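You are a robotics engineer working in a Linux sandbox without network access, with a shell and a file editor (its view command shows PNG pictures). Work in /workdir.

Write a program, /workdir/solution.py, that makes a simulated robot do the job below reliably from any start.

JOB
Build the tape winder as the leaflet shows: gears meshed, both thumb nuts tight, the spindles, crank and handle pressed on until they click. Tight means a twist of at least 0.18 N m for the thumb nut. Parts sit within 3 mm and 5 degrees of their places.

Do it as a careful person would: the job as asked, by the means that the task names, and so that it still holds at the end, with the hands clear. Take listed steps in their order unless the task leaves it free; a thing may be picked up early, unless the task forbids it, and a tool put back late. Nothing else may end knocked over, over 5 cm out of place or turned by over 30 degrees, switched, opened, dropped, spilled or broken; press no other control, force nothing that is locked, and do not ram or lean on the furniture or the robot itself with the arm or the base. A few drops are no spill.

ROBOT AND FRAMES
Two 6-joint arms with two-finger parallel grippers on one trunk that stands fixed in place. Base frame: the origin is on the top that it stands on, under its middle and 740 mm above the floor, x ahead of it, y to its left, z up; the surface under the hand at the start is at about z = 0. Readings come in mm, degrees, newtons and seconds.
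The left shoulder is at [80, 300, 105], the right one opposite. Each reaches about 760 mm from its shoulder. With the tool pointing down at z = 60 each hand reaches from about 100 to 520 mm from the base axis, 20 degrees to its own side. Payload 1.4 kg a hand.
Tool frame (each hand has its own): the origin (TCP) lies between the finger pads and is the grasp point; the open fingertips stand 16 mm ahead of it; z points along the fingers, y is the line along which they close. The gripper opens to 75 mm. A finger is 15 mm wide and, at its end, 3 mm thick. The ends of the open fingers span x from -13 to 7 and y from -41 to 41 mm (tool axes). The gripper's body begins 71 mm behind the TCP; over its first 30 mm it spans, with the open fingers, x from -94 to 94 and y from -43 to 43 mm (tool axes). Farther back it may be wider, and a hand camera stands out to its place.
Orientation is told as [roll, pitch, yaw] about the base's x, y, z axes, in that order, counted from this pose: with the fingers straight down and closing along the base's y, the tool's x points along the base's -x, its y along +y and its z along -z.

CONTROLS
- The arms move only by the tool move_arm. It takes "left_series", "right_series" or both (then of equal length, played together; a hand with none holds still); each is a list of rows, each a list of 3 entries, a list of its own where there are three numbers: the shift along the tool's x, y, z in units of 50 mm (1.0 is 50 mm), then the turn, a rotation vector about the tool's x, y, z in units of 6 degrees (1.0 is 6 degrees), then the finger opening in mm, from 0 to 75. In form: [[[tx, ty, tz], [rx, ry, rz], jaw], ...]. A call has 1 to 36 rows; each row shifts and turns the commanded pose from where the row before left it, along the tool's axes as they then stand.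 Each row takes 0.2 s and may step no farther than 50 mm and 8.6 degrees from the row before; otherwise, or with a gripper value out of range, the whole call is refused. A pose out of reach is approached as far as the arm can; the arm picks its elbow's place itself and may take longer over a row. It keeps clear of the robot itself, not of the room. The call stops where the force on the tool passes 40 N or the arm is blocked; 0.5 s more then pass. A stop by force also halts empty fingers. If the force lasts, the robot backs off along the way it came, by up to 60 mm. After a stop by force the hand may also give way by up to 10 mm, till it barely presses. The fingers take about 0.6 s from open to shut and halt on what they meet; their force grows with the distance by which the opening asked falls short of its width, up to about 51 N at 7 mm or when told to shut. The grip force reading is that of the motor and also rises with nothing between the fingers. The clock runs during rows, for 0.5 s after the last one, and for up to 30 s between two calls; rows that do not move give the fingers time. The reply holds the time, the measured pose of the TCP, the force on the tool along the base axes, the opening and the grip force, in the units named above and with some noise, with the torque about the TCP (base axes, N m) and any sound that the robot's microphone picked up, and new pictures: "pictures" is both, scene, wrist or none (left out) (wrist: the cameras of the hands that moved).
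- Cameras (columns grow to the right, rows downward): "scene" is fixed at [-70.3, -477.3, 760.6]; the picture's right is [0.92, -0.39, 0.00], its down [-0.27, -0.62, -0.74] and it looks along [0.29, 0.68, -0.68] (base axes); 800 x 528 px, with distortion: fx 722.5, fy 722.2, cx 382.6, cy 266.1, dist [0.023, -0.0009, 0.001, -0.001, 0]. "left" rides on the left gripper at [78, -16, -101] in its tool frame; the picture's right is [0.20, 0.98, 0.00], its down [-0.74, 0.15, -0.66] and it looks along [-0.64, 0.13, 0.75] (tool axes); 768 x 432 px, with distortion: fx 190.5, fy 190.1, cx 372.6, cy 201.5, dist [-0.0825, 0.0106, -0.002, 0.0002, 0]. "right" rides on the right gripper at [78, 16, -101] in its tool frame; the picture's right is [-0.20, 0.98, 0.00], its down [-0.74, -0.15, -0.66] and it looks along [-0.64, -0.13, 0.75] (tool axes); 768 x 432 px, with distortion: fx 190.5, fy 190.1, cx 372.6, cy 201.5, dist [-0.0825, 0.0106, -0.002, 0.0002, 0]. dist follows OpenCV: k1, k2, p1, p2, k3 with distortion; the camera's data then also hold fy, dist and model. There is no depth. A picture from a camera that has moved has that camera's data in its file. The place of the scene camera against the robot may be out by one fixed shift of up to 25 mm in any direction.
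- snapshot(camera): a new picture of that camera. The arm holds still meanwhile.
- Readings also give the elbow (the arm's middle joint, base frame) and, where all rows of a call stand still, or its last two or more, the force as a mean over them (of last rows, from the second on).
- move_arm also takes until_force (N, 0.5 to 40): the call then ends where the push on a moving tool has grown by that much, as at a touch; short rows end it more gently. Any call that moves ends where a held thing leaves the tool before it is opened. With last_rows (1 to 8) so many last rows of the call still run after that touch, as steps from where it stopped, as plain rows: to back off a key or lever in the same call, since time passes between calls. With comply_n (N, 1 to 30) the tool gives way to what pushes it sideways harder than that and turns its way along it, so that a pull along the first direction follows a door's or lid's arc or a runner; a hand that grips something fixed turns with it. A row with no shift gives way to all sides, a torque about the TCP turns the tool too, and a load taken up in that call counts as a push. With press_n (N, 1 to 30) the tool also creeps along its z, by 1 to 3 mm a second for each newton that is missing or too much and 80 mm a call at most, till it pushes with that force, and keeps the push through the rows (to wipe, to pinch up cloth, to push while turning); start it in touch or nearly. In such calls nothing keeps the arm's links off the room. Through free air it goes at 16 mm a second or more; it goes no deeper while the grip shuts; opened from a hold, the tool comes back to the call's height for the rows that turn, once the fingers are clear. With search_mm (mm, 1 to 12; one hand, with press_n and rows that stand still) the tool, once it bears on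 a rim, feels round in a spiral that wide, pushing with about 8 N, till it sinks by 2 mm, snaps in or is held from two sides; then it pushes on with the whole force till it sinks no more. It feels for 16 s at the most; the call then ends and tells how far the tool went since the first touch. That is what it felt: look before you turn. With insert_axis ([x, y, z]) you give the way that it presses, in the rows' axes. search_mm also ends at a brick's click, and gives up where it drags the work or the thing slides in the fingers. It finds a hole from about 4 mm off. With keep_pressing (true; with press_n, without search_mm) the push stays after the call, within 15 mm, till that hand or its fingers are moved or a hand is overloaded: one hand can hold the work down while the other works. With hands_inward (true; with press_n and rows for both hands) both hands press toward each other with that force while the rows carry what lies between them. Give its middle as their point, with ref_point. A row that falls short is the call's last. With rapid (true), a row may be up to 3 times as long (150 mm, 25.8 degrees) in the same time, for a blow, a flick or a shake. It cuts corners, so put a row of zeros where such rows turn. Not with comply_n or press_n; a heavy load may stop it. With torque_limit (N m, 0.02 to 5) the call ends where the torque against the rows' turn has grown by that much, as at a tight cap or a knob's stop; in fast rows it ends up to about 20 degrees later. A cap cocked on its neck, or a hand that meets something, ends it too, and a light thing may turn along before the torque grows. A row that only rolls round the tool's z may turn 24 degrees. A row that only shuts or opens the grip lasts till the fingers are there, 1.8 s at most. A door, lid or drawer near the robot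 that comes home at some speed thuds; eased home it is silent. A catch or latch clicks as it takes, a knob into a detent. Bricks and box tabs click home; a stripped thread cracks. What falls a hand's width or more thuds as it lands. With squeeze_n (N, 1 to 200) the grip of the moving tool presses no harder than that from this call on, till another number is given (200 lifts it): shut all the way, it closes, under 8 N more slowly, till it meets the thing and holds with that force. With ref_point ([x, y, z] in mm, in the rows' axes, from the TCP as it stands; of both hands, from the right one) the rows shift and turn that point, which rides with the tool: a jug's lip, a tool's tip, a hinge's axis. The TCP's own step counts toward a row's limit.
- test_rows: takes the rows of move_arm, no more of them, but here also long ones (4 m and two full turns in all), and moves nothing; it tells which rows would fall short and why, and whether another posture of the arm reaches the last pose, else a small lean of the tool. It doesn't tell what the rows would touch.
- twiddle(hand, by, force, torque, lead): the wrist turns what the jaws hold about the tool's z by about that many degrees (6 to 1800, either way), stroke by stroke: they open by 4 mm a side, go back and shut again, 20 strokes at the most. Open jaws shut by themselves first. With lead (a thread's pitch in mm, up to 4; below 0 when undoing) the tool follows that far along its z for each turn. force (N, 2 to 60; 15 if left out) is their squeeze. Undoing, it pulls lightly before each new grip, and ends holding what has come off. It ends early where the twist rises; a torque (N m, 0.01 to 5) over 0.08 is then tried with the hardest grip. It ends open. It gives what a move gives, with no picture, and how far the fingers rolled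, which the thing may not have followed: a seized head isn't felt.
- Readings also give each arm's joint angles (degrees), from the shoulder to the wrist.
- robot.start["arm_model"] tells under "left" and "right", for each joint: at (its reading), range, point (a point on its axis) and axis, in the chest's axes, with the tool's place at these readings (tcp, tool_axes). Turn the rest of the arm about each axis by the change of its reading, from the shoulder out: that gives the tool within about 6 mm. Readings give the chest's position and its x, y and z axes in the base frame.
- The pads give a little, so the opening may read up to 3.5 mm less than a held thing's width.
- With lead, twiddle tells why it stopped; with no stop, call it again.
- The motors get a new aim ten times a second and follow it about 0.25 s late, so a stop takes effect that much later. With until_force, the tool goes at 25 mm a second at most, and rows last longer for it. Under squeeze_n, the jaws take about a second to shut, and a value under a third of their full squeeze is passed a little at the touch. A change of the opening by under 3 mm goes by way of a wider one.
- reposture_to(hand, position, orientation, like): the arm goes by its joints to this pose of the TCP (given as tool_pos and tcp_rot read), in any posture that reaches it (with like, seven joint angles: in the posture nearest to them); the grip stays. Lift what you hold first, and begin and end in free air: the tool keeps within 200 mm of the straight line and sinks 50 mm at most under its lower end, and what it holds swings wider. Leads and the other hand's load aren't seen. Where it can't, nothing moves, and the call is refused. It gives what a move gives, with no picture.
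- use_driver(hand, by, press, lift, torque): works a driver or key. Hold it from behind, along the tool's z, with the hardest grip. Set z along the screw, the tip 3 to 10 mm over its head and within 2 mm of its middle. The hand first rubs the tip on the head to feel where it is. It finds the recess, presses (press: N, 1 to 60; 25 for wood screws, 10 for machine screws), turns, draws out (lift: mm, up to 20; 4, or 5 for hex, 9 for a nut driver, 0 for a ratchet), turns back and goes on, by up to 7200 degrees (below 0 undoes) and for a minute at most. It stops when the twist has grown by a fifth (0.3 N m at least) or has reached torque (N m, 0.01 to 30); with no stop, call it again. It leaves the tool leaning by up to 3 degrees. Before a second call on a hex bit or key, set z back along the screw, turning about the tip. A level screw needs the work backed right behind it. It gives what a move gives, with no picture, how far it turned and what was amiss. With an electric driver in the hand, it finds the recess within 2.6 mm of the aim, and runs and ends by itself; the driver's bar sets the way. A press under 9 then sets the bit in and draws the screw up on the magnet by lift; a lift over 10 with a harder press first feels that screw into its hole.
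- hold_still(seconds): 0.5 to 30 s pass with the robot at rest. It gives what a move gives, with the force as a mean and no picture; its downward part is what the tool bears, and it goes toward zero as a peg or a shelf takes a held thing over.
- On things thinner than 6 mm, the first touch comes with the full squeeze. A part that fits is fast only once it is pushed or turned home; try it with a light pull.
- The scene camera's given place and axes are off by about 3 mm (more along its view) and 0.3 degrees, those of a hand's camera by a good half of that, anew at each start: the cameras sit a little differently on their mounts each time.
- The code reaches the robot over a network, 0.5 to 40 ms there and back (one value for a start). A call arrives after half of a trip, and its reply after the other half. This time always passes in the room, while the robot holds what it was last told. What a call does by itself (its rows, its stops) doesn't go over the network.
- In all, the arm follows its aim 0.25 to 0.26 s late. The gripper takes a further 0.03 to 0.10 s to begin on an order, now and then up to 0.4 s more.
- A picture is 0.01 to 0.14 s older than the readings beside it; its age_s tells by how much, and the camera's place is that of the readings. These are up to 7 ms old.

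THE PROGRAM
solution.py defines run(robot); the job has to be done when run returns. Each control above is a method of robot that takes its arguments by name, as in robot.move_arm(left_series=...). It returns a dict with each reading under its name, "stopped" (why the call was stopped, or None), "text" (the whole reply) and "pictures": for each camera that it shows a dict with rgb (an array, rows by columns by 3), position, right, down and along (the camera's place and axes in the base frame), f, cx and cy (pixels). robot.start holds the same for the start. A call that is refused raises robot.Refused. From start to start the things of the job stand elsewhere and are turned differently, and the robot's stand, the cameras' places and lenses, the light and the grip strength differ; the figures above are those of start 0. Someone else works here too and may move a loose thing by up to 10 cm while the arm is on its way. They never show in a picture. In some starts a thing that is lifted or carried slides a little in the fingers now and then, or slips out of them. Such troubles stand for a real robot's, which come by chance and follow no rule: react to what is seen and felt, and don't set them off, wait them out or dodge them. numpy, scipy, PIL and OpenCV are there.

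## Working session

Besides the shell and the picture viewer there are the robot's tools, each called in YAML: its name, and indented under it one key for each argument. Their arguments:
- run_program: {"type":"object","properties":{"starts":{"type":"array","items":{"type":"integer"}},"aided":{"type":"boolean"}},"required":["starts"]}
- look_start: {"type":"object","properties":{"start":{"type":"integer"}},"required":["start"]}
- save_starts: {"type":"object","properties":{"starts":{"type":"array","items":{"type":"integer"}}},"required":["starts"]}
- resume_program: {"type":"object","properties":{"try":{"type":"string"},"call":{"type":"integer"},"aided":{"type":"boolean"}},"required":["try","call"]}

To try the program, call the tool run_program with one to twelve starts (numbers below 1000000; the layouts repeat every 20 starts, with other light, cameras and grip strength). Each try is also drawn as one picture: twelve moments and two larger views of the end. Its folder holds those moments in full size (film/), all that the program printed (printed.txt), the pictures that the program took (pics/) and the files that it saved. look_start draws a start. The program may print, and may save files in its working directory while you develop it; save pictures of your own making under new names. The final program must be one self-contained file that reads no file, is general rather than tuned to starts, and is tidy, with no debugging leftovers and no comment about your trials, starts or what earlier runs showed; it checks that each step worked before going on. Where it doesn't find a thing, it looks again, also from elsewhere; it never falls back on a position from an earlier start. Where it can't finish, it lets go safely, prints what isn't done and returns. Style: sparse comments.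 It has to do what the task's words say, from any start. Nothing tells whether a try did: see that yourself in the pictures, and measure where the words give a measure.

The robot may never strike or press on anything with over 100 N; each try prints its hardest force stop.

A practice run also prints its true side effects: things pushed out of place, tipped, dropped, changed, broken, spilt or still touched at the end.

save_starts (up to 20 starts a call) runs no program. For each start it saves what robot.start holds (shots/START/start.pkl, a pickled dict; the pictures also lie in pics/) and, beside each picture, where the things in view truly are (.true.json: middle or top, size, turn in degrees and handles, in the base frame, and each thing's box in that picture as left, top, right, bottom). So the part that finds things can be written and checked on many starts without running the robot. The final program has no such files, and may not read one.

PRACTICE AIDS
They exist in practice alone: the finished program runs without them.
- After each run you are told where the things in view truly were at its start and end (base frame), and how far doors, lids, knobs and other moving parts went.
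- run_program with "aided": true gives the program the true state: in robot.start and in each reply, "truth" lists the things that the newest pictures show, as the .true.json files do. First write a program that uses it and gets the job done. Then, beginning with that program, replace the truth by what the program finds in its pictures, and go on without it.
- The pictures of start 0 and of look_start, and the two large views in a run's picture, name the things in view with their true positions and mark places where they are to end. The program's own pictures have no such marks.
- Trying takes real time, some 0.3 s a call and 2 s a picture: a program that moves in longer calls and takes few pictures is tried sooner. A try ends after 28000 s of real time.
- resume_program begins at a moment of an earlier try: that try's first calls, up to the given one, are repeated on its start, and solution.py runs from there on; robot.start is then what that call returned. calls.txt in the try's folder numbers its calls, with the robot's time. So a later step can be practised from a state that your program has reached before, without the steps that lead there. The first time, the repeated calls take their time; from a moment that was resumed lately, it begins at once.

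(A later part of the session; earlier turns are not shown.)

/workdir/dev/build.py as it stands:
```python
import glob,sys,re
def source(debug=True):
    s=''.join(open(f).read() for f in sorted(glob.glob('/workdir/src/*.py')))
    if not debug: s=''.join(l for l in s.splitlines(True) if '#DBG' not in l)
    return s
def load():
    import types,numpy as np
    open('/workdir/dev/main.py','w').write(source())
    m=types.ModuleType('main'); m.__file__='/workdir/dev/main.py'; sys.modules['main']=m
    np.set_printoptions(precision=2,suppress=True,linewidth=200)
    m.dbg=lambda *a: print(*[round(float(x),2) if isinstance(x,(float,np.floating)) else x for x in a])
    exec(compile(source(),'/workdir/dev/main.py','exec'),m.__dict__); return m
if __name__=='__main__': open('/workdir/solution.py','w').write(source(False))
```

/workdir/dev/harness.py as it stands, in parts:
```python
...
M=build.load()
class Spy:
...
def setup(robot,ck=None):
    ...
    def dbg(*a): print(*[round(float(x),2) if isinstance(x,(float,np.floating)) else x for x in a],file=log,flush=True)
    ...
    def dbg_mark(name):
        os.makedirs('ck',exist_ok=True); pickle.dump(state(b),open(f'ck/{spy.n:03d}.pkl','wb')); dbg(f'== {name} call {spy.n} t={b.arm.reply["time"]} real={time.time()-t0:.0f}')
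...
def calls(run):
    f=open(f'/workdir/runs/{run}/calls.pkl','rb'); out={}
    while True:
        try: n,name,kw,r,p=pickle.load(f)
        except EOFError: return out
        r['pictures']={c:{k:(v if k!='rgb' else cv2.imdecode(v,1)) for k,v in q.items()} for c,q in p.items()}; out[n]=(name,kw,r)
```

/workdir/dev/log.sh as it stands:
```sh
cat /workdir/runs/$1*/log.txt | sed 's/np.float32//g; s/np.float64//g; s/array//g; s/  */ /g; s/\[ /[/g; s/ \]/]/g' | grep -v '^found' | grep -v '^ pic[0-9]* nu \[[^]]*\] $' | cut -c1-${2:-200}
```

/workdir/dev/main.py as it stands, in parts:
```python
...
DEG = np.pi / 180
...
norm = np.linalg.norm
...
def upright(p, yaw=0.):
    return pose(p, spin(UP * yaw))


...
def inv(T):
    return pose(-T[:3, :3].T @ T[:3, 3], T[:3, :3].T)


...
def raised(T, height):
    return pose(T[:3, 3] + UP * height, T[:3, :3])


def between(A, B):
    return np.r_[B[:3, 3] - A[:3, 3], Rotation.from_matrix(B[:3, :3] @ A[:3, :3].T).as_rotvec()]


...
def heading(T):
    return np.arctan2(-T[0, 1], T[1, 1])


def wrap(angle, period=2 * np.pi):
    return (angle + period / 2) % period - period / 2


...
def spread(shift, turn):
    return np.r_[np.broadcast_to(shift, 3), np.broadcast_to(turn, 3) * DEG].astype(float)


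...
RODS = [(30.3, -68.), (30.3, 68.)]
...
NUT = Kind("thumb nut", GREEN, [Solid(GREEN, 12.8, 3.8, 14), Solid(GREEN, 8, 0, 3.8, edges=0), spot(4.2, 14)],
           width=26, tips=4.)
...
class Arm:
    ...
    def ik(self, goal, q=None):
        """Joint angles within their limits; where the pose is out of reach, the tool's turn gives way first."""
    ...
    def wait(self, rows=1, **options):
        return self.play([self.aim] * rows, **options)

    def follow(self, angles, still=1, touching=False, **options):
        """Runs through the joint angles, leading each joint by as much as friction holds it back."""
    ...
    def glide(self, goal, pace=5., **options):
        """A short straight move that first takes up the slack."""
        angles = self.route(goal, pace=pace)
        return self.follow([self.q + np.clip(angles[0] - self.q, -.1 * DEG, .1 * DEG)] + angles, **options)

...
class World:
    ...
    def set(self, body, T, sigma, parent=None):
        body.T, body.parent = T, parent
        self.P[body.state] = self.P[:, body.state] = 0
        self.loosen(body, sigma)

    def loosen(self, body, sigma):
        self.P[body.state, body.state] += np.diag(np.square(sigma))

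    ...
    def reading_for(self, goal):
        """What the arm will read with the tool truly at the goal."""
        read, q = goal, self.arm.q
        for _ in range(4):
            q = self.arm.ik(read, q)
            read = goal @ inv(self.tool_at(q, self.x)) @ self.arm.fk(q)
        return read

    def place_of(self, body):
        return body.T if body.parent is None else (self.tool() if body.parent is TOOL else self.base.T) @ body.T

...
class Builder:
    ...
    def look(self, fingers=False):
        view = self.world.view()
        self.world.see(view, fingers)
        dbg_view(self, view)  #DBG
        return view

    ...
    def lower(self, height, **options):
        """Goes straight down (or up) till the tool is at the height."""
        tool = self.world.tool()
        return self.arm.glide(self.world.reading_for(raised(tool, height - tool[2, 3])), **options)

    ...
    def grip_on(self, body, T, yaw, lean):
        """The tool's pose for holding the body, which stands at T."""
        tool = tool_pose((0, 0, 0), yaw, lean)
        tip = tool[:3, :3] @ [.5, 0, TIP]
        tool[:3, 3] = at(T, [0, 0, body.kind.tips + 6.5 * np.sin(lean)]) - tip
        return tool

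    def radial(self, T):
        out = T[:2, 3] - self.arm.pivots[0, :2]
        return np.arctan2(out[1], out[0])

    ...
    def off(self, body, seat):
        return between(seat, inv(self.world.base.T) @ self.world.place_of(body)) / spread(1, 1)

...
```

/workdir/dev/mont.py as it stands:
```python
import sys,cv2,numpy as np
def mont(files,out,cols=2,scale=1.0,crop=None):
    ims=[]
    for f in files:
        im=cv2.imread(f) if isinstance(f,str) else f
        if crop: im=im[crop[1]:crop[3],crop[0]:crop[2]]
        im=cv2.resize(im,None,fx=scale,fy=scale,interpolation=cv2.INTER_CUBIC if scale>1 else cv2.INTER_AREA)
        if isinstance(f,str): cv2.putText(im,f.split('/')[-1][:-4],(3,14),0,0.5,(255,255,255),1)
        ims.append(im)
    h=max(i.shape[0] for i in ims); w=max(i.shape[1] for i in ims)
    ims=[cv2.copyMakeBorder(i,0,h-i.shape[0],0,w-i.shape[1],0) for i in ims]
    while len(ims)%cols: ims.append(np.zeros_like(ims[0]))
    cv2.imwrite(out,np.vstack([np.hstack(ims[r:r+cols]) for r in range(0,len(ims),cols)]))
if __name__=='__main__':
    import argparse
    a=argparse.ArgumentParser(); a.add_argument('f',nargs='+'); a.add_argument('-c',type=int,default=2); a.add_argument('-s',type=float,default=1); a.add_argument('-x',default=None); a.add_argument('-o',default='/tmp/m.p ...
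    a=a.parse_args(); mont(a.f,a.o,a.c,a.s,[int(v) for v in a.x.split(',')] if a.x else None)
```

View /tmp/m.png

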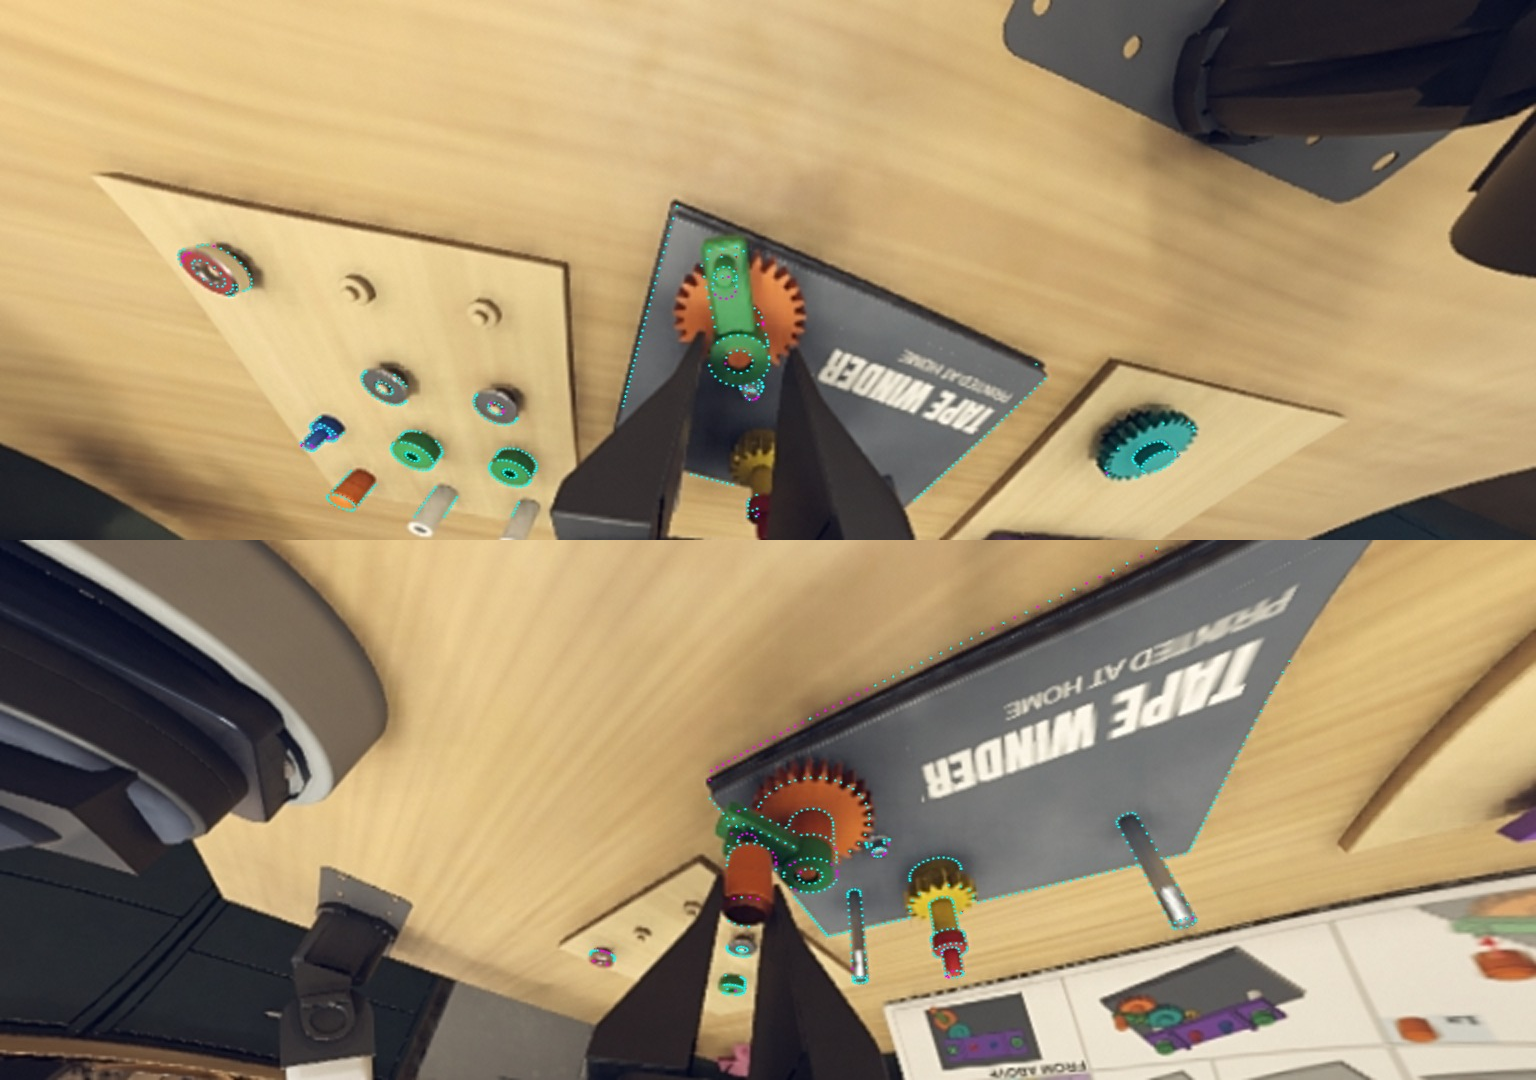

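```bash
cd /workdir; cat runs/007_start4/printed.txt | tail -20; python3 - <<'E'
import sys; sys.path.insert(0,'dev')
from harness import *
c=calls('007_start4')
for n in (72,75,76,77,87,90,91):
    name,kw,r=c[n]; print(n,{k:(v if 'series' not in k else np.array([[*x[0],*x[1],x[2]] for x in v]).round(2)[[0,-1]].tolist()) for k,v in kw.items()}); print('   ',r['time'],r['left_tool_pos'],r['left_force'],r['left_grip_width'],r['left_grasp_force'],r['stopped'])
print(c[76][2]['text']); print(c[72][2].keys())
c=calls('007_start0')
for n in sorted(c):
    name,kw,r=c[n]
    if name=='twiddle': print(n-1,c[n-1][2]['left_joint angles'],c[n-1][2]['left_tool_pos']); print(n,r['text']); break
print(pickle.load(open('runs/007_start0/start.pkl','rb'))['arm_model']['left']['range'])
E
```

```text
72 {'left_series': [[0.0, 0.0, -0.0, 0.0, 0.0, 0.0, 0.0], [0.0, 0.0, -0.0, 0.0, 0.0, 0.0, 0.0]], 'pictures': 'none', 'press_n': 8, 'insert_axis': [0.08469636125719765, 0.023306017594102293, 0.996134205784388]}
    215.5 [287.4, 172.6, 82.0] [3.2, -1.1, 9.7] 7.4 60.3 None
75 {'left_series': [[0.0, 0.0, -0.0, 0.0, 0.0, 0.0, 0.0], [0.0, 0.0, -0.0, 0.0, 0.0, 0.0, 0.0]], 'pictures': 'none', 'press_n': 28, 'insert_axis': [0.11438968386822736, 0.025518814414640816, 0.9931081463442932]}
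    220.2 [285.9, 173.4, 79.1] [-1.0, -0.3, 26.6] 7.0 60.2 None
76 {'left_series': [[0.0, 0.0, -0.0, 0.0, 0.0, 0.0, 17.0], [0.0, 0.0, -0.0, 0.0, 0.0, 0.0, 17.0]], 'pictures': 'none'}
    221.5 [284.1, 169.9, 53.7] [0.9, -0.7, 1.9] 17.0 0.0 stopped in row 2 (left hand): the force on the tool passed its limit at 40 N (the readings are from after the stop); the commanded pose is now the measured one
77 {'left_series': [[-0.05, -0.01, -0.11, 0.01, -0.15, 0.01, 17.0], [0.0, 0.0, 0.0, 0.0, 0.0, 0.0, 17.0]], 'pictures': 'wrist'}
    223.8 [283.8, 170.9, 78.2] [0.2, -0.2, -1.9] 17.1 0.1 None
87 {'left_series': [[0.0, -0.0, 0.0, 0.0, 0.0, 0.0, 0.0], [0.0, -0.0, 0.0, 0.0, 0.0, 0.0, 0.0]], 'pictures': 'none', 'press_n': 8, 'insert_axis': [-0.079695660123143, -0.02755042787187264, 0.9964384455055983]}
    252.6 [212.6, 140.7, 63.0] [1.9, -1.5, 9.1] 20.8 60.4 None
90 {'left_series': [[0.0, -0.0, 0.0, 0.0, 0.0, 0.0, 0.0], [0.0, -0.0, 0.0, 0.0, 0.0, 0.0, 0.0]], 'pictures': 'none', 'press_n': 28, 'insert_axis': [-0.06386754960553505, -0.012994039326817391, 0.9978737851298418]}
    257.3 [210.5, 141.1, 61.2] [2.5, -0.1, 27.3] 20.8 59.9 None
91 {'left_series': [[0.0, 0.0, 0.0, 0.0, 0.0, 0.0, 31.0], [0.0, 0.0, 0.0, 0.0, 0.0, 0.0, 31.0]], 'pictures': 'none'}
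    258.2 [208.1, 143.0, 46.4] [0.4, -1.2, 0.3] 34.3 0.1 stopped in row 1 (left hand): the force on the tool passed its limit at 40 N (the readings are from after the stop); the commanded pose is now the measured one
time: 221.5
left_tool_pos: [284.1, 169.9, 53.7]
left_tcp_rot: [-2.8, -5.6, -25.4]
left_force: [0.9, -0.7, 1.9]
left_mean force: [-0.65, -0.09, 22.36]
left_torque: [-0.01, 0.0, -0.02]
left_grip_width: 17.0
left_grasp_force: 0.0
left_joint angles: [28.0, 3.7, 0.0, 116.5, 54.1, 87.4, 2.6]
left_elbow: [92.6, 284.2, 366.6]
right_tool_pos: [396.5, -295.4, 119.7]
right_tcp_rot: [0.4, 2.0, -0.5]
right_force: [0.3, -0.6, -0.2]
right_mean force: [-0.27, 0.08, -0.05]
right_torque: [-0.01, 0.0, 0.03]
right_grip_width: 75.0
right_grasp_force: 0.0
right_joint angles: [0.4, 26.3, 0.0, 73.6, 82.0, 89.5, 0.9]
right_elbow: [198.1, -300.0, 343.9]
left joints allow a turn about the tool's z of: [130.0, -120.0]
chest position: [-0.1, -0.2, 105.0]
chest axes: [[1.0, 0.0, 0.0], [0.0, 1.0, 0.0], [0.0, 0.0, 1.0]]
stops so far: 1, the hardest at 40 N
stopped in row 2 (left hand): the force on the tool passed its limit at 40 N (the readings are from after the stop); the commanded pose is now the measured one
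dict_keys(['stopped', 'text', 'time', 'left_tool_pos', 'left_tcp_rot', 'left_force', 'left_mean force', 'left_torque', 'left_grip_width', 'left_grasp_force', 'left_joint angles', 'left_elbow', 'right_tool_pos', 'right_tcp_rot', 'right_force', 'right_mean force', 'right_torque', 'right_grip_width', 'right_grasp_force', 'right_joint angles', 'right_elbow', "left joints allow a turn about the tool's z of", 'chest position', 'chest axes', 'heard', 'pictures'])
86 [36.9, 18.2, 0.0, 91.9, 67.9, 89.5, -38.0] [336.8, 124.3, 86.6]
87 time: 262.4
left_tool_pos: [333.0, 119.9, 84.7]
left_tcp_rot: [1.4, 0.5, -157.5]
left_force: [6.2, -3.8, 1.8]
left_torque: [0.06, 0.15, 0.08]
left_grip_width: 25.3
left_grasp_force: 13.5
left_joint angles: [40.1, 6.5, 0.0, 107.1, 65.0, 89.8, -117.4]
left_elbow: [97.7, 268.2, 368.4]
right_tool_pos: [397.4, -295.6, 119.1]
right_tcp_rot: [0.5, 1.8, 0.1]
right_force: [-0.3, 0.2, 0.2]
right_torque: [-0.03, -0.01, 0.01]
right_grip_width: 74.6
right_grasp_force: 0.0
right_joint angles: [0.5, 26.4, 0.0, 73.7, 81.8, 89.5, 0.4]
right_elbow: [197.2, -298.4, 342.6]
chest position: [-0.0, -0.0, 105.0]
chest axes: [[1.0, 0.0, 0.0], [0.0, 1.0, 0.0], [0.0, 0.0, 1.0]]
fingers rolled: 63.0
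strokes: 4
stopped: the arm has no room for the strokes
[[-148.0, 173.0], [-88.0, 118.0], [0.0, 0.0], [2.0, 175.0], [-88.0, 88.0], [2.0, 178.0], [-118.0, 118.0]]
```

```bash
cd /workdir; sh dev/log.sh 007_start0 230 | grep -v align | tail -n 42; python3 - <<'E'
import sys; sys.path.insert(0,'dev')
from harness import *
s=pickle.load(open('runs/007_start0/start.pkl','rb'))
for k,v in s['arm_model']['left'].items(): print(k,v)
E
```

```text
 at grip [-0.88 0.19 -0.19]
 pic81 nu [0.19 -0.27 0.2] base0:0.9/0.1 deck1:0.9/0.0
 held 24.5 50.7 [1.05 -0.08 19.71]
yaw 8.11
 pic83 nu [0.33 0.09 0.06] beari8:0.4/0.0
 in hand 24.5 [0.91 -0.02 19.3] [-0.22 0.45 46.97]
 over [-0.12 0.61 17.2 -0.01 0.08 0.16]
== over call 84 t=232.8 real=431
 sunk 13 [0.55 0.47 14.58 0.04 -0.12 0.16] [1.0, -1.8, 1.4]
press 5 [0.58 -0.11 7.34 -0.25 -0.2 0.26] [3.4, -3.4, 6.8]
 [87 t=262.4] twiddle {'hand': 'left', 'by': 360, 'force': 15, 'torque': 0.25, 'lead': 1.25} the arm has no room for the strokes fingers rolled: 63.0|strokes: 4|stopped: the arm has no room for the strokes [6.2, -3.8, 1.8]
tw [-0.6 -1.63 4. 1.2 0.84 -80.66] 25.3 [0.06, 0.15, 0.08]
 pic88 nu [-0.76 0.07 0.16] doubl4:0.5/0.0 thumb9:0.3/0.0
nut [0. -0. 4. -0. -0. 0.] tool [1.04 2.45 -18.85] [289.87 192.86] -0.5
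 [89 t=288.1] twiddle {'hand': 'left', 'by': 360, 'force': 15, 'torque': 0.25, 'lead': 1.25} the arm has no room for the strokes fingers rolled: 3.0|strokes: 3|stopped: the arm has no room for the strokes [2.5, -0.9, 0.7]
tw [0. -0. 4. -0. -0. 0.] 25.5 [-0.14, -0.04, 0.04]
 pic90 nu [-1.04 0.11 -0.1] doubl4:0.4/0.0 thumb9:0.5/0.5
nut [0.16 -0.25 6.48 0.62 0.09 -0.] tool [4.1 3.5 -10.58] [289.42 192.51] -0.5
 [91 t=308.2] twiddle {'hand': 'left', 'by': 900, 'force': 15, 'torque': 0.25, 'lead': 1.25} the grip shut on nothing fingers rolled: 0.0|strokes: 0|stopped: the grip shut on nothing [0.3, -1.3, 3.3]
tw [0.16 -0.25 6.48 0.62 0.09 -0.] 0.0 [0.03, 0.11, 0.03]
 pic92 nu [-1.5 -0.22 0.07] thumb10:0.9/0.3 drive16:0.8/0.2
nut [0.22 -0.36 7.28 0.35 0.23 -0.] tool [14.13 17.37 -8.4] [288.81 193.53] 0.2
 [93 t=311.4] twiddle {'hand': 'left', 'by': 900, 'force': 15, 'torque': 0.25, 'lead': 1.25} the jaws are shut, and hold nothing fingers rolled: 0.0|strokes: 0|stopped: the jaws are shut, and hold nothing [1.1, -1.5, 2.8]
tw [0.22 -0.36 7.28 0.35 0.23 -0.] 0.0 [0.02, 0.11, 0.02]
 pic94 nu [-1.62 -0.37 0.05] drive16:0.8/0.3 handl17:0.8/0.3
nut [0.24 -0.38 7.36 0.22 0.35 -0.] tool [14.2 17.28 -8.3] [288.9 193.31] 0.04
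 [95 t=314.7] twiddle {'hand': 'left', 'by': 900, 'force': 15, 'torque': 0.25, 'lead': 1.25} the jaws are shut, and hold nothing fingers rolled: 0.0|strokes: 0|stopped: the jaws are shut, and hold nothing [0.8, -1.1, 1.2]
tw [0.24 -0.38 7.36 0.22 0.35 -0.] 0.0 [0.0, 0.08, 0.04]
 pic96 nu [-1.63 -0.48 0.05] beari6:1.0/0.2
nut [0.31 -0.37 7.25 0.16 0.33 -0.] tool [14.33 17.23 -8.41] [289.07 193.13] -0.08
 [97 t=318.0] twiddle {'hand': 'left', 'by': 900, 'force': 15, 'torque': 0.25, 'lead': 1.25} the jaws are shut, and hold nothing fingers rolled: 0.0|strokes: 0|stopped: the jaws are shut, and hold nothing [0.8, -0.8, 2.9]
tw [0.31 -0.37 7.25 0.16 0.33 -0.] 0.0 [0.05, 0.06, 0.02]
 pic98 nu [-1.58 -0.57 0.05] beari6:1.0/0.2
nut [0.32 -0.38 7.51 -0.03 0.5 -0.] tool [14.24 17.05 -8.14] [289.25 192.96] -0.21
 [99 t=321.2] twiddle {'hand': 'left', 'by': 900, 'force': 15, 'torque': 0.25, 'lead': 1.25} the jaws are shut, and hold nothing fingers rolled: 0.0|strokes: 0|stopped: the jaws are shut, and hold nothing [0.4, -1.3, 3.1]
tw [0.32 -0.38 7.51 -0.03 0.5 -0.] 0.0 [0.05, 0.09, 0.02]
 pic100 nu [-1.53 -0.66 0.06] beari6:1.0/0.2
nut [0.34 -0.36 7.4 -0.06 0.51 -0.] tool [14.29 17.06 -8.26] [289.34 192.82] -0.25
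 [101 t=324.5] twiddle {'hand': 'left', 'by': 900, 'force': 15, 'torque': 0.25, 'lead': 1.25} the jaws are shut, and hold nothing fingers rolled: 0.0|strokes: 0|stopped: the jaws are shut, and hold nothing [0.2, -0.8, 1.5]
tw [0.34 -0.36 7.4 -0.06 0.51 -0.] 0.0 [0.02, 0.06, 0.0]
 pic102 nu [-1.47 -0.7 0.04] beari6:1.0/0.2
nut [0.37 -0.37 7.44 -0.19 0.51 -0.] tool [14.34 17.01 -8.2] [289.46 192.71] -0.3
at [0.6, 25.31, 0.0, 76.44, 78.89, 89.54, 0.55]
range [[-148.0, 173.0], [-88.0, 118.0], [0.0, 0.0], [2.0, 175.0], [-88.0, 88.0], [2.0, 178.0], [-118.0, 118.0]]
point [[60.0, 300.0, -40.9], [80.0, 299.8, 0.0], [80.0, 299.8, 0.0], [192.8, 298.6, 238.7], [444.9, 295.9, 247.5], [483.6, 295.5, 173.1], [443.7, 295.7, 138.3]]
axis [[0.0, 0.0, -1.0], [0.0105, 0.9999, 0.0], [0.0, 0.0, 0.0], [0.0105, 0.9999, 0.0], [0.0105, 0.9999, 0.0], [0.9999, -0.0105, -0.0113], [0.0114, 0.008, 0.9999]]
slides [False, False, False, False, False, False, False]
tcp [398.2, 294.7, 7.8]
tool_axes [[-0.9999, 0.0009, 0.0113], [0.0008, 1.0, -0.008], [-0.0114, -0.008, -0.9999]]
```

```bash
cd /workdir; ls runs/007_start0/ck; cat > solution.py <<'E'
import sys; sys.path.insert(0,'/workdir/dev')
from harness import *
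from main import *
def run(robot):
    b=setup(robot,'/workdir/runs/007_start0/ck/084.pkl'); dbg=M.dbg; w=b.world; a=b.arm
    o=b.held; seat=upright([*RODS[0],60.1])
    def st(tag): r=a.reply; dbg(tag,'t',r['time'],'F',r['left_force'],'T',r['left_torque'],'w',a.width,r['left_grasp_force'],'q6',a.q[5]/DEG,'lag',(a.ik(a.aim)-a.q)/DEG,'tool-rod',(inv(w.base.T)@w.tool())[:3,3]-seat[:3,3])
    tool=w.tool(); a.glide(w.reading_for(raised(tool,-22)),pace=3,touching=True,until_force=5); st('touch'); dbg(b.off(o,seat))
    h=b.off(o,seat)[2]
    a.wait(2,jaw=40); st('open'); b.held=None; w.set(o,raised(seat,h),spread((.3,.3,1.5),(1,1,0)),w.base)
    NUT.tips=7.
    rad=b.radial(w.base.T@seat)
    def path(y0,y1,drop=0.,pace=7.):
        n=int(abs(y1-y0)/DEG/pace)+1; qs=[a.q]
        for i in range(1,n+1):
            g=raised(b.grip_on(o,w.place_of(o),y0+(y1-y0)*i/n,0),-drop*min(1,i/3)); qs.append(a.ik(w.reading_for(g),qs[-1]))
        return qs[1:]
    def pic():
        w.loosen(o,spread((.1,.1,1),(.3,.3,0))); w.loosen(w.base,spread((1,1,0),(0,0,1))); b.look(); dbg('nut',b.off(o,seat),'base',w.base.T[:2,3],heading(w.base.T)/DEG)
    hi,lo=rad+100*DEG,rad-100*DEG
    yaw=lambda: rad+wrap(heading(w.tool())-rad)
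    tight=False
    for k in range(16):
        a.follow(path(yaw(),hi),jaw=40,picture=True,still=2); st(f'back{k}'); pic()
        if k and b.off(o,seat)[2]<.25: break
        g=b.grip_on(o,w.place_of(o),hi,0); e=between(w.tool(),g)[:3]
        if norm(e)>1.5: a.glide(w.reading_for(g),pace=2); st('fix')
        a.wait(2,jaw=0,squeeze_n=10); st('shut')
        cuts=np.linspace(hi,lo,4 if k<2 else 2)
        for y0,y1 in zip(cuts,cuts[1:]):
            r=a.follow(path(y0,y1,1.5),touching=True,torque_limit=.15); st('  turn')
            if r['stopped']: break
        a.wait(2,jaw=40)
        if r['stopped'] and b.off(o,seat)[2]<1.5: break
    M.dbg_mark('down')
    a.follow(path(yaw(),rad+40*DEG),jaw=40,picture=True,still=2); st('final'); pic()
    a.wait(2,jaw=0,squeeze_n=200); st('shut')
    y=yaw()
    for k in range(30):
        d=(1 if k<16 else 2)*DEG
        r=a.follow(path(y,y-d,1.),touching=True,still=2,picture=k%3==2); y-=d; st(f' step{k}')
        if k%3==2: pic()
        if 'heard' in r and r['heard'] or abs(r['left_torque'][2])>1.5: break
    a.wait(2,jaw=40,picture=True); st('open'); pic()
    b.lower(130,picture=True); pic()
E
```

```text
006.pkl
013.pkl
018.pkl
028.pkl
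033.pkl
041.pkl
046.pkl
053.pkl
057.pkl
067.pkl
074.pkl
084.pkl
```

resume_program:
  try: "007_start0"
  call: 84

```text
start 0: the program ran to its end; ended at 661 s after 120 calls; force stops 1, the hardest at 40 N; side effects: none; picture: runs/008_start0/film.png
truly, at the start (base frame, mm): winder base middle [305.0, 200.0, 38.0], turned -90.0 degrees; ball bearing middle [239.0, 17.0, 19.0], turned -90.0 degrees; ball bearing middle [239.0, -45.0, 19.0], turned -90.0 degrees; ball bearing middle [239.0, -107.0, 19.0], turned -90.0 degrees; crank gear middle [265.0, 532.0, 28.0], turned -98.0 degrees; double gear middle [247.0, 414.0, 23.0], turned -98.0 degrees; spindle gear middle [319.0, 398.0, 32.0], turned -98.0 degrees; cassette deck middle [397.0, 452.0, 26.0], turned -98.0 degrees; pillar middle [401.0, 17.0, 26.0], turned -90.0 degrees; washer middle [293.0, 17.0, 19.0], turned -90.0 degrees; pillar middle [401.0, -45.0, 26.0], turned -90.0 degrees; washer middle [293.0, -45.0, 19.0], turned -90.0 degrees; thumb nut middle [347.0, 17.0, 16.0], turned -90.0 degrees; thumb nut middle [347.0, -45.0, 16.0], turned -90.0 degrees; drive spindle middle [293.0, -107.0, 20.0], turned -90.0 degrees; idler spindle middle [347.0, -107.0, 20.0], turned -90.0 degrees
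truly, at the end (base frame, mm): winder base middle [305.0, 200.0, 38.0], turned -90.0 degrees; ball bearing middle [239.0, 17.0, 19.0], turned -90.0 degrees; ball bearing middle [239.0, -45.0, 19.0], turned -90.0 degrees; ball bearing middle [239.0, -107.0, 19.0], turned -90.0 degrees; crank gear middle [265.0, 532.0, 28.0], turned -98.0 degrees; double gear middle [247.0, 414.0, 23.0], turned -98.0 degrees; spindle gear middle [299.0, 450.0, 32.0], turned -103.0 degrees; cassette deck middle [335.0, 199.0, 58.0], turned -90.0 degrees; pillar middle [335.0, 132.0, 33.0], turned -122.0 degrees; washer middle [335.0, 131.0, 59.0], turned -130.0 degrees; washer middle [293.0, -45.0, 19.0], turned -90.0 degrees; thumb nut middle [347.0, 17.0, 16.0], turned -90.0 degrees; thumb nut middle [347.0, -45.0, 16.0], turned -90.0 degrees; drive spindle middle [293.0, -107.0, 20.0], turned -90.0 degrees; idler spindle middle [335.0, 221.0, 69.0], turned -41.0 degrees; crank arm middle [335.0, 507.0, 19.0], turned -98.0 degrees
```

```bash
cd /workdir; sh dev/log.sh 008_start0 230 | head -30; tail -n +70 runs/008_start0/calls.txt | head -20 | cut -c1-200; tail -n +70 runs/007_start0/calls.txt | head -20| cut -c1-200
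```

```text
 [85 t=223.1] move_arm {'until_force': 5} stopped in row 2 (left hand): the force on the tool changed by as much as was asked; the commanded pose now lies on the row's line, as far along as the tool got left hand out of reach, app
touch t 223.1 F [1.5, -2.1, 1.1] T [-0.01, 0.04, 0.02] w 0.0 39.3 q6 -1.68 lag [0. -0. 0. 0. 0. 0.] tool-rod [8.71 -113.34 89.65]
[9.64 -113.99 70.37 -4.27 -4.98 2.26]
open t 224.4 F [0.0, -0.2, 0.5] T [0.03, -0.01, 0.03] w 40.1 0.1 q6 -1.71 lag [0.03 -0. -0.02 0. 0. 0.03] tool-rod [8.81 -113.14 89.56]
back0 t 229.2 F [4.3, -2.6, 2.0] T [0.02, 0.03, -0.03] w 40.1 0.1 q6 88.34 lag [-0.07 -0.7 0.45 -0.35 0. 0.25] tool-rod [-0.06 0.87 91.28]
 pic87 nu [-0.14 0.01 0.05] thumb9:0.0/0.0
nut [0. 0. 70.37 0. 0. 0.] base [293.59 193.19] -1.0
fix t 231.7 F [1.7, -1.5, -0.7] T [0.04, -0.01, -0.02] w 40.1 0.1 q6 88.98 lag [-0.16 -0.7 -0.35 -0.17 -0.2 0.25] tool-rod [-0.7 0.94 94.02]
shut t 234.6 F [-0.4, -0.9, -0.1] T [0.02, -0.05, -0.05] w 0.2 31.1 q6 88.96 lag [-0.14 -0.52 0.01 -0.12 -0.19 0.27] tool-rod [0.58 0.41 96.55]
 turn t 238.6 F [-1.2, 1.8, -0.8] T [-0.01, -0.02, 0.05] w 0.2 31.5 q6 26.57 lag [0.42 0.33 -0.16 0.33 -0.08 -0.52] tool-rod [2.32 0.37 91.02]
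 turn t 241.5 F [4.2, -1.5, 1.6] T [0.05, -0.01, 0.03] w 0.2 30.8 q6 -32.45 lag [0.48 -0.99 0.88 -0.37 0.03 -0.37] tool-rod [2.17 -0.32 91.93]
 turn t 244.4 F [2.3, -2.1, 2.5] T [0.06, 0.02, 0.08] w 0.2 31.3 q6 -95.2 lag [0.44 -0.58 0.38 -0.23 0.11 -0.3] tool-rod [0.73 1.26 92.15]
back1 t 253.2 F [3.6, -0.7, 1.3] T [0.0, -0.03, -0.05] w 40.1 0.0 q6 92.5 lag [0.2 -0.7 0.45 0.35 -0.2 0.25] tool-rod [-14.41 -3.98 85.35]
 pic94 nu [-0.01 0.05 0.06] spind2:0.0/0.0 thumb9:0.0/0.0
nut [-0. 0. 70.37 0. 0. 0.] base [292.4 192.72] -1.4
fix t 256.6 F [-0.8, -1.5, -2.0] T [0.07, 0.01, 0.08] w 40.1 0.1 q6 88.98 lag [-0.2 -0.27 -0.45 -0.35 -0.2 -0.25] tool-rod [0.28 0.57 92.73]
shut t 259.5 F [0.4, 0.0, -2.1] T [0.05, 0.01, 0.04] w 0.0 29.3 q6 89.14 lag [-0.25 -0.2 -0.5 -0.18 -0.2 -0.4] tool-rod [0.68 0.08 92.9]
 turn t 262.4 F [-2.3, 1.3, -2.1] T [-0.01, 0.0, 0.05] w 0.0 29.9 q6 26.57 lag [0.34 0.79 -0.79 0.56 0.09 -0.29] tool-rod [0.38 0.51 91.01]
 turn t 265.3 F [5.0, -3.3, 2.8] T [0.02, 0.05, 0.04] w 0.0 29.4 q6 -32.15 lag [0.42 -0.66 0.41 -0.19 0.18 -0.42] tool-rod [0.76 -0.28 91.74]
 turn t 268.1 F [1.9, -1.2, 1.2] T [0.02, 0.02, 0.06] w 0.0 29.7 q6 -94.72 lag [0.25 -0.37 0.34 -0.23 0.03 -0.49] tool-rod [-0.07 0.8 93.04]
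back2 t 276.9 F [4.0, -0.7, 1.2] T [-0.03, -0.03, -0.02] w 40.1 0.0 q6 92.18 lag [0.2 -0.7 0.45 0.35 -0.2 0.25] tool-rod [-14.51 -3.2 86.63]
 pic101 nu [-0.01 0.07 -0.02] spind2:0.0/0.0 thumb9:0.0/0.0
nut [0. 0. 70.37 0. 0. 0.] base [292.46 192.28] -1.48
fix t 280.3 F [-3.3, 1.3, -2.0] T [0.04, 0.01, 0.05] w 40.1 0.1 q6 89.95 lag [-0.2 0.17 -0.45 -0.35 -0.2 -0.25] tool-rod [-0.29 -0.21 93.49]
shut t 283.4 F [-2.4, 1.2, -1.2] T [0.0, 0.0, 0.0] w 0.0 30.6 q6 89.61 lag [-0.06 0.05 -0.22 0.03 -0.19 0.09] tool-rod [2.19 -0.52 93.95]
 turn t 291.0 F [3.7, -1.9, 2.4] T [0.04, 0.02, 0.05] w 0.0 30.8 q6 -95.06 lag [0.49 -0.58 0.26 -0.01 0.74 0.13] tool-rod [-16.01 7.39 97.9]
back3 t 299.9 F [4.8, -2.4, 1.0] T [0.01, -0.05, -0.01] w 39.9 0.0 q6 92.25 lag [0.2 -0.7 0.45 0.35 -0.2 0.25] tool-rod [-15.17 -3.72 84.59]
 pic106 nu [-0. 0.05 0.01] spind2:0.0/0.0 thumb9:0.0/0.0
nut [0. -0. 70.37 0. 0. 0.] base [292.25 192.53] -1.55
fix t 303.6 F [-0.2, -0.6, -0.4] T [0.08, 0.01, 0.07] w 39.9 0.0 q6 89.64 lag [-0.2 -0.19 -0.45 -0.35 -0.2 -0.25] tool-rod [1.43 -0.41 91.92]
70 200.0 s move_arm
71 201.5 s move_arm
72 203.1 s move_arm
73 203.8 s move_arm
74 206.2 s move_arm
75 209.6 s move_arm
76 211.2 s move_arm
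77 212.0 s move_arm
78 213.6 s move_arm
79 214.5 s move_arm
80 215.4 s move_arm
81 216.5 s move_arm
82 219.0 s move_arm
83 220.3 s move_arm
84 222.2 s move_arm
85 223.1 s move_arm
86 224.4 s move_arm
87 229.2 s move_arm
88 231.7 s move_arm
89 234.6 s move_arm
70 200.9 s move_arm
71 202.4 s move_arm
72 204.0 s move_arm
73 205.1 s move_arm
74 207.5 s move_arm
75 212.9 s move_arm
76 215.9 s move_arm
77 218.1 s move_arm
78 219.6 s move_arm
79 220.6 s move_arm
80 221.5 s move_arm
81 222.6 s move_arm
82 225.1 s move_arm
83 229.6 s move_arm
84 232.8 s move_arm
85 234.0 s move_arm
86 235.5 s move_arm
87 262.4 s twiddle
88 263.6 s move_arm
89 288.1 s twiddle
```

View /workdir/runs/008_start0/film.png

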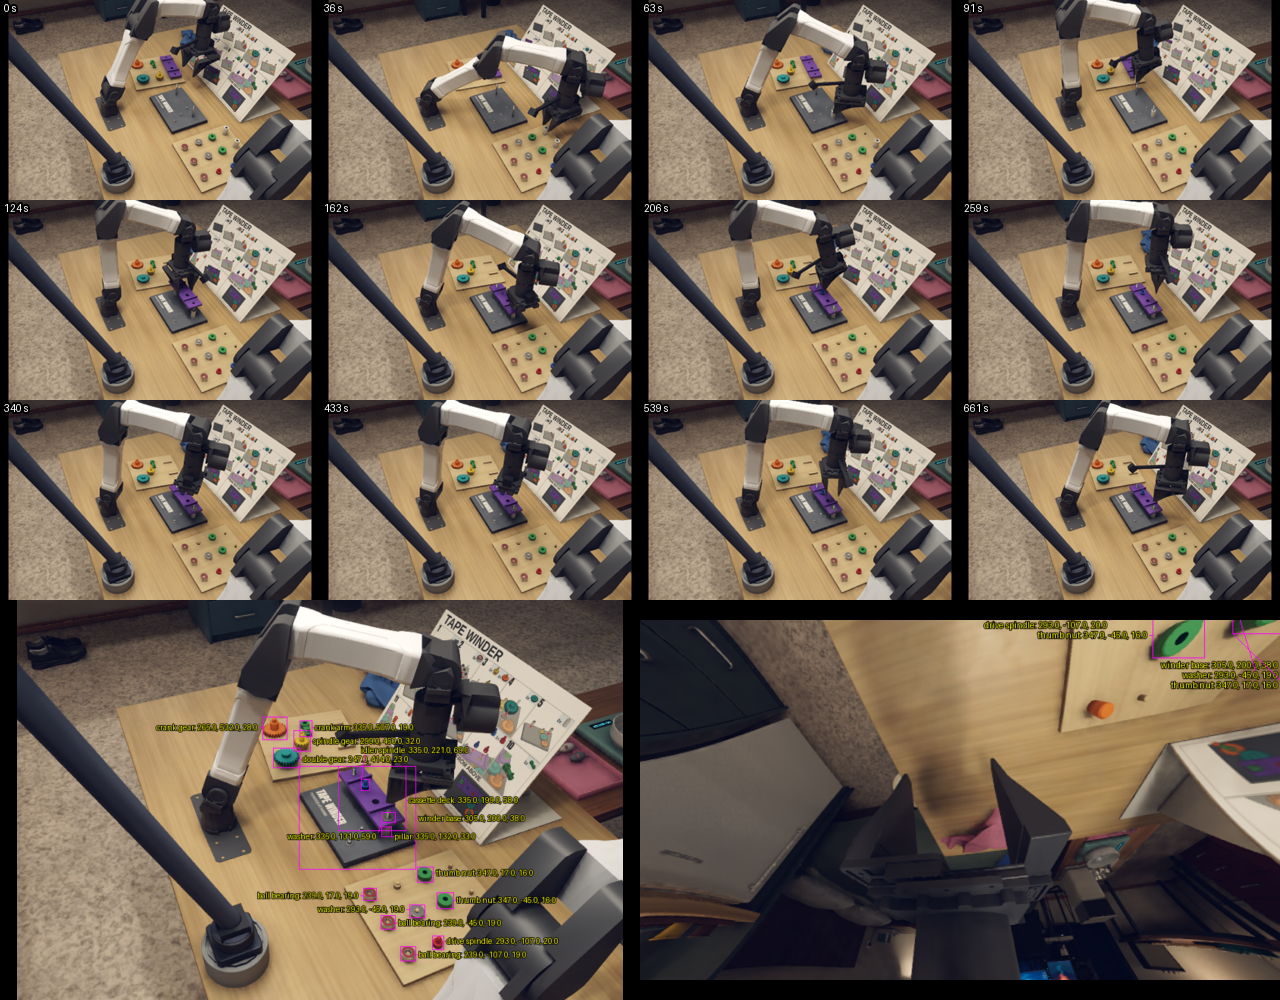

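```bash
cd /workdir; python3 - <<'E'
import sys; sys.path.insert(0,'dev')
from harness import *
c=calls('008_start0')
print(c[85][2]['text'].split('chest axes')[1])
for n in (93,94,95,104,105):
    name,kw,r=c[n]; rows=np.array([[*x[0],*x[1],x[2]] for x in kw['left_series']]); print(n,len(rows),r['time'],r['left_tool_pos'],r['left_tcp_rot'],r['left_joint angles'],r['text'].split('chest axes')[1][60:]); 
    if n in (94,104): print((rows*[50,50,50,6,6,6,1]).round(1))
E
```

```text
: [[1.0, 0.0, 0.0], [0.0, 1.0, 0.0], [0.0, 0.0, 1.0]]
stops so far: 1, the hardest at 40 N
stopped in row 2 (left hand): the force on the tool changed by as much as was asked; the commanded pose now lies on the row's line, as far along as the tool got
93 2 245.5 [337.1, 125.3, 153.4] [2.3, -0.5, -134.8] [39.6, 8.9, 0.0, 88.5, 80.4, 89.3, -95.2] so far: 1, the hardest at 40 N
94 31 253.2 [319.6, 123.8, 146.0] [1.3, -1.1, 65.8] [26.7, 9.5, 0.0, 89.3, 82.5, 91.0, 92.5] so far: 1, the hardest at 40 N
[[-0.5  1.3  2.2  1.2 -0.  -7.6 40. ]
 [ 2.5 -0.2  0.1 -0.  -0.  -7.3 40. ]
 [ 0.3  0.   0.2 -0.   0.  -6.9 40. ]
 [ 0.3  0.   0.2 -0.   0.  -6.9 40. ]
 [ 0.3  0.   0.1 -0.   0.  -6.9 40. ]
 [ 0.3  0.1  0.1 -0.   0.  -6.9 40. ]
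 [ 0.3  0.1  0.1 -0.   0.  -6.9 40. ]
 [ 0.3  0.1  0.1 -0.   0.  -6.9 40. ]
 [ 0.3  0.1  0.1 -0.   0.  -6.9 40. ]
 [ 0.3  0.1  0.1 -0.   0.  -6.9 40. ]
 [ 0.3  0.1  0.1 -0.   0.  -6.9 40. ]
 [ 0.3  0.1  0.1 -0.   0.  -6.9 40. ]
 [ 0.3  0.2  0.  -0.   0.  -6.9 40. ]
 [-0.4  0.3  0.2 -0.1 -0.2 -6.9 40. ]
 [ 1.5  0.  -1.6 -0.1 -0.4 -6.9 40. ]
 [ 1.6  0.1 -2.3 -0.  -0.5 -6.9 40. ]
 [-0.5  0.1  0.1 -0.  -0.2 -6.9 40. ]
 [ 0.2  0.1 -0.  -0.1 -0.  -6.9 40. ]
 [ 0.2  0.1 -0.  -0.  -0.  -6.9 40. ]
 [ 0.2  0.1 -0.1 -0.  -0.  -6.9 40. ]
 [ 0.2  0.1 -0.1 -0.  -0.  -6.9 40. ]
 [ 0.2  0.1 -0.1 -0.  -0.  -6.9 40. ]
 [ 0.2  0.1 -0.1 -0.  -0.  -6.9 40. ]
 [ 0.2  0.1 -0.1 -0.  -0.  -6.9 40. ]
 [ 0.2  0.1 -0.1 -0.  -0.  -6.9 40. ]
 [14.2 10.9  7.3 -3.7 -0.7 -7.  40. ]
 [ 1.5 -0.7 -0.1 -0.1  0.5 -7.1 40. ]
 [ 3.2 -0.6 -0.  -0.3  0.2 -6.8 40. ]
 [ 1.9 -0.8 -0.2 -0.2  0.2 -7.  40. ]
 [ 0.   0.   0.   0.   0.   0.  40. ]
 [ 0.   0.   0.   0.   0.   0.  40. ]]
95 10 256.6 [332.7, 128.0, 153.5] [-1.6, 0.2, 64.7] [24.3, 9.3, 0.0, 88.1, 81.0, 89.8, 89.1] so far: 1, the hardest at 40 N
104 31 291.0 [318.4, 130.3, 158.5] [-1.1, 0.6, -136.9] [41.8, 7.9, 0.0, 88.6, 84.6, 90.7, -95.0] so far: 1, the hardest at 40 N
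[[ -0.9   2.5   3.6  -1.2   0.3   7.5   0. ]
 [  1.2   0.    0.8  -0.   -0.2   7.3   0. ]
 [ -0.2  -0.    0.7   0.    0.    6.9   0. ]
 [ -0.2  -0.1   0.1   0.    0.    6.9   0. ]
 [ -0.2  -0.1   0.1   0.    0.    6.9   0. ]
 [ -0.2  -0.1   0.1   0.    0.    6.9   0. ]
 [ -0.2  -0.1   0.1   0.    0.    6.9   0. ]
 [ -0.2  -0.1   0.1   0.    0.    6.9   0. ]
 [ -0.2  -0.1   0.1   0.    0.    6.9   0. ]
 [ -0.2  -0.2   0.1   0.    0.    6.9   0. ]
 [ -0.2  -0.2   0.1   0.    0.    6.9   0. ]
 [ -0.2  -0.2   0.    0.    0.    6.9   0. ]
 [ -0.2  -0.2   0.    0.    0.    6.9   0. ]
 [ -0.9  -0.3   0.1   0.   -0.2   6.9   0. ]
 [  1.   -0.2  -2.3   0.   -0.5   6.9   0. ]
 [  1.1  -0.3  -1.7  -0.   -0.4   6.9   0. ]
 [ -1.   -0.    0.1   0.   -0.2   6.9   0. ]
 [ -0.3  -0.1  -0.    0.   -0.    6.9   0. ]
 [ -0.3  -0.1  -0.1   0.   -0.    6.9   0. ]
 [ -0.3  -0.1  -0.1   0.   -0.    6.9   0. ]
 [ -0.3  -0.1  -0.1   0.   -0.    6.9   0. ]
 [ -0.3  -0.1  -0.1   0.   -0.    6.9   0. ]
 [ -0.3  -0.1  -0.1   0.   -0.    6.9   0. ]
 [ -0.3  -0.1  -0.1   0.   -0.    6.9   0. ]
 [ -0.3  -0.1  -0.1   0.   -0.    6.9   0. ]
 [ -0.3  -0.1  -0.1   0.   -0.    6.9   0. ]
 [ -0.1 -10.   -3.8   1.6   1.3   4.5   0. ]
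 [ -0.8 -10.   -3.6   1.6   1.3   4.5   0. ]
 [ -0.3   0.8   0.1  -0.2   0.1   6.8   0. ]
 [  1.    0.8   0.2  -0.3   0.1   6.6   0. ]
 [  0.    0.    0.    0.    0.    0.    0. ]]
105 2 292.1 [318.6, 130.2, 158.5] [-1.2, 0.6, -137.4] [41.8, 7.9, 0.0, 88.6, 84.6, 90.7, -95.5] so far: 1, the hardest at 40 N
```

```bash
cd /workdir; grep -c spind2:0.0 runs/007_start0/log.txt; grep -n "spind2:0" runs/007_start0/log.txt | head -3 | cut -c1-120; python3 - <<'E'
import sys; sys.path.insert(0,'dev')
from harness import *
from mont import mont
c=calls('007_start4')
ims=[]
for n in (92,93,102,104):
    im=c[n][2]['pictures']['left']['rgb'][:,:,::-1]
    ims.append(cv2.resize(im[110:240,310:440],None,fx=3,fy=3,interpolation=cv2.INTER_CUBIC))
for n in (92,93,102,104):
    ims.append(cv2.resize(cv2.imread(f'runs/007_start4/ov/{n:03d}.jpg')[220:480,620:880],None,fx=1.5,fy=1.5,interpolation=cv2.INTER_CUBIC))
mont(ims,'/tmp/m.png',4)
E
```

```text
2
28:   pic7 nu [-1.01 -0.7  -0.15] spind2:0.0/0.0
86:   pic46 nu [-0.55  0.07 -0.62] spind2:0.0/0.0
```

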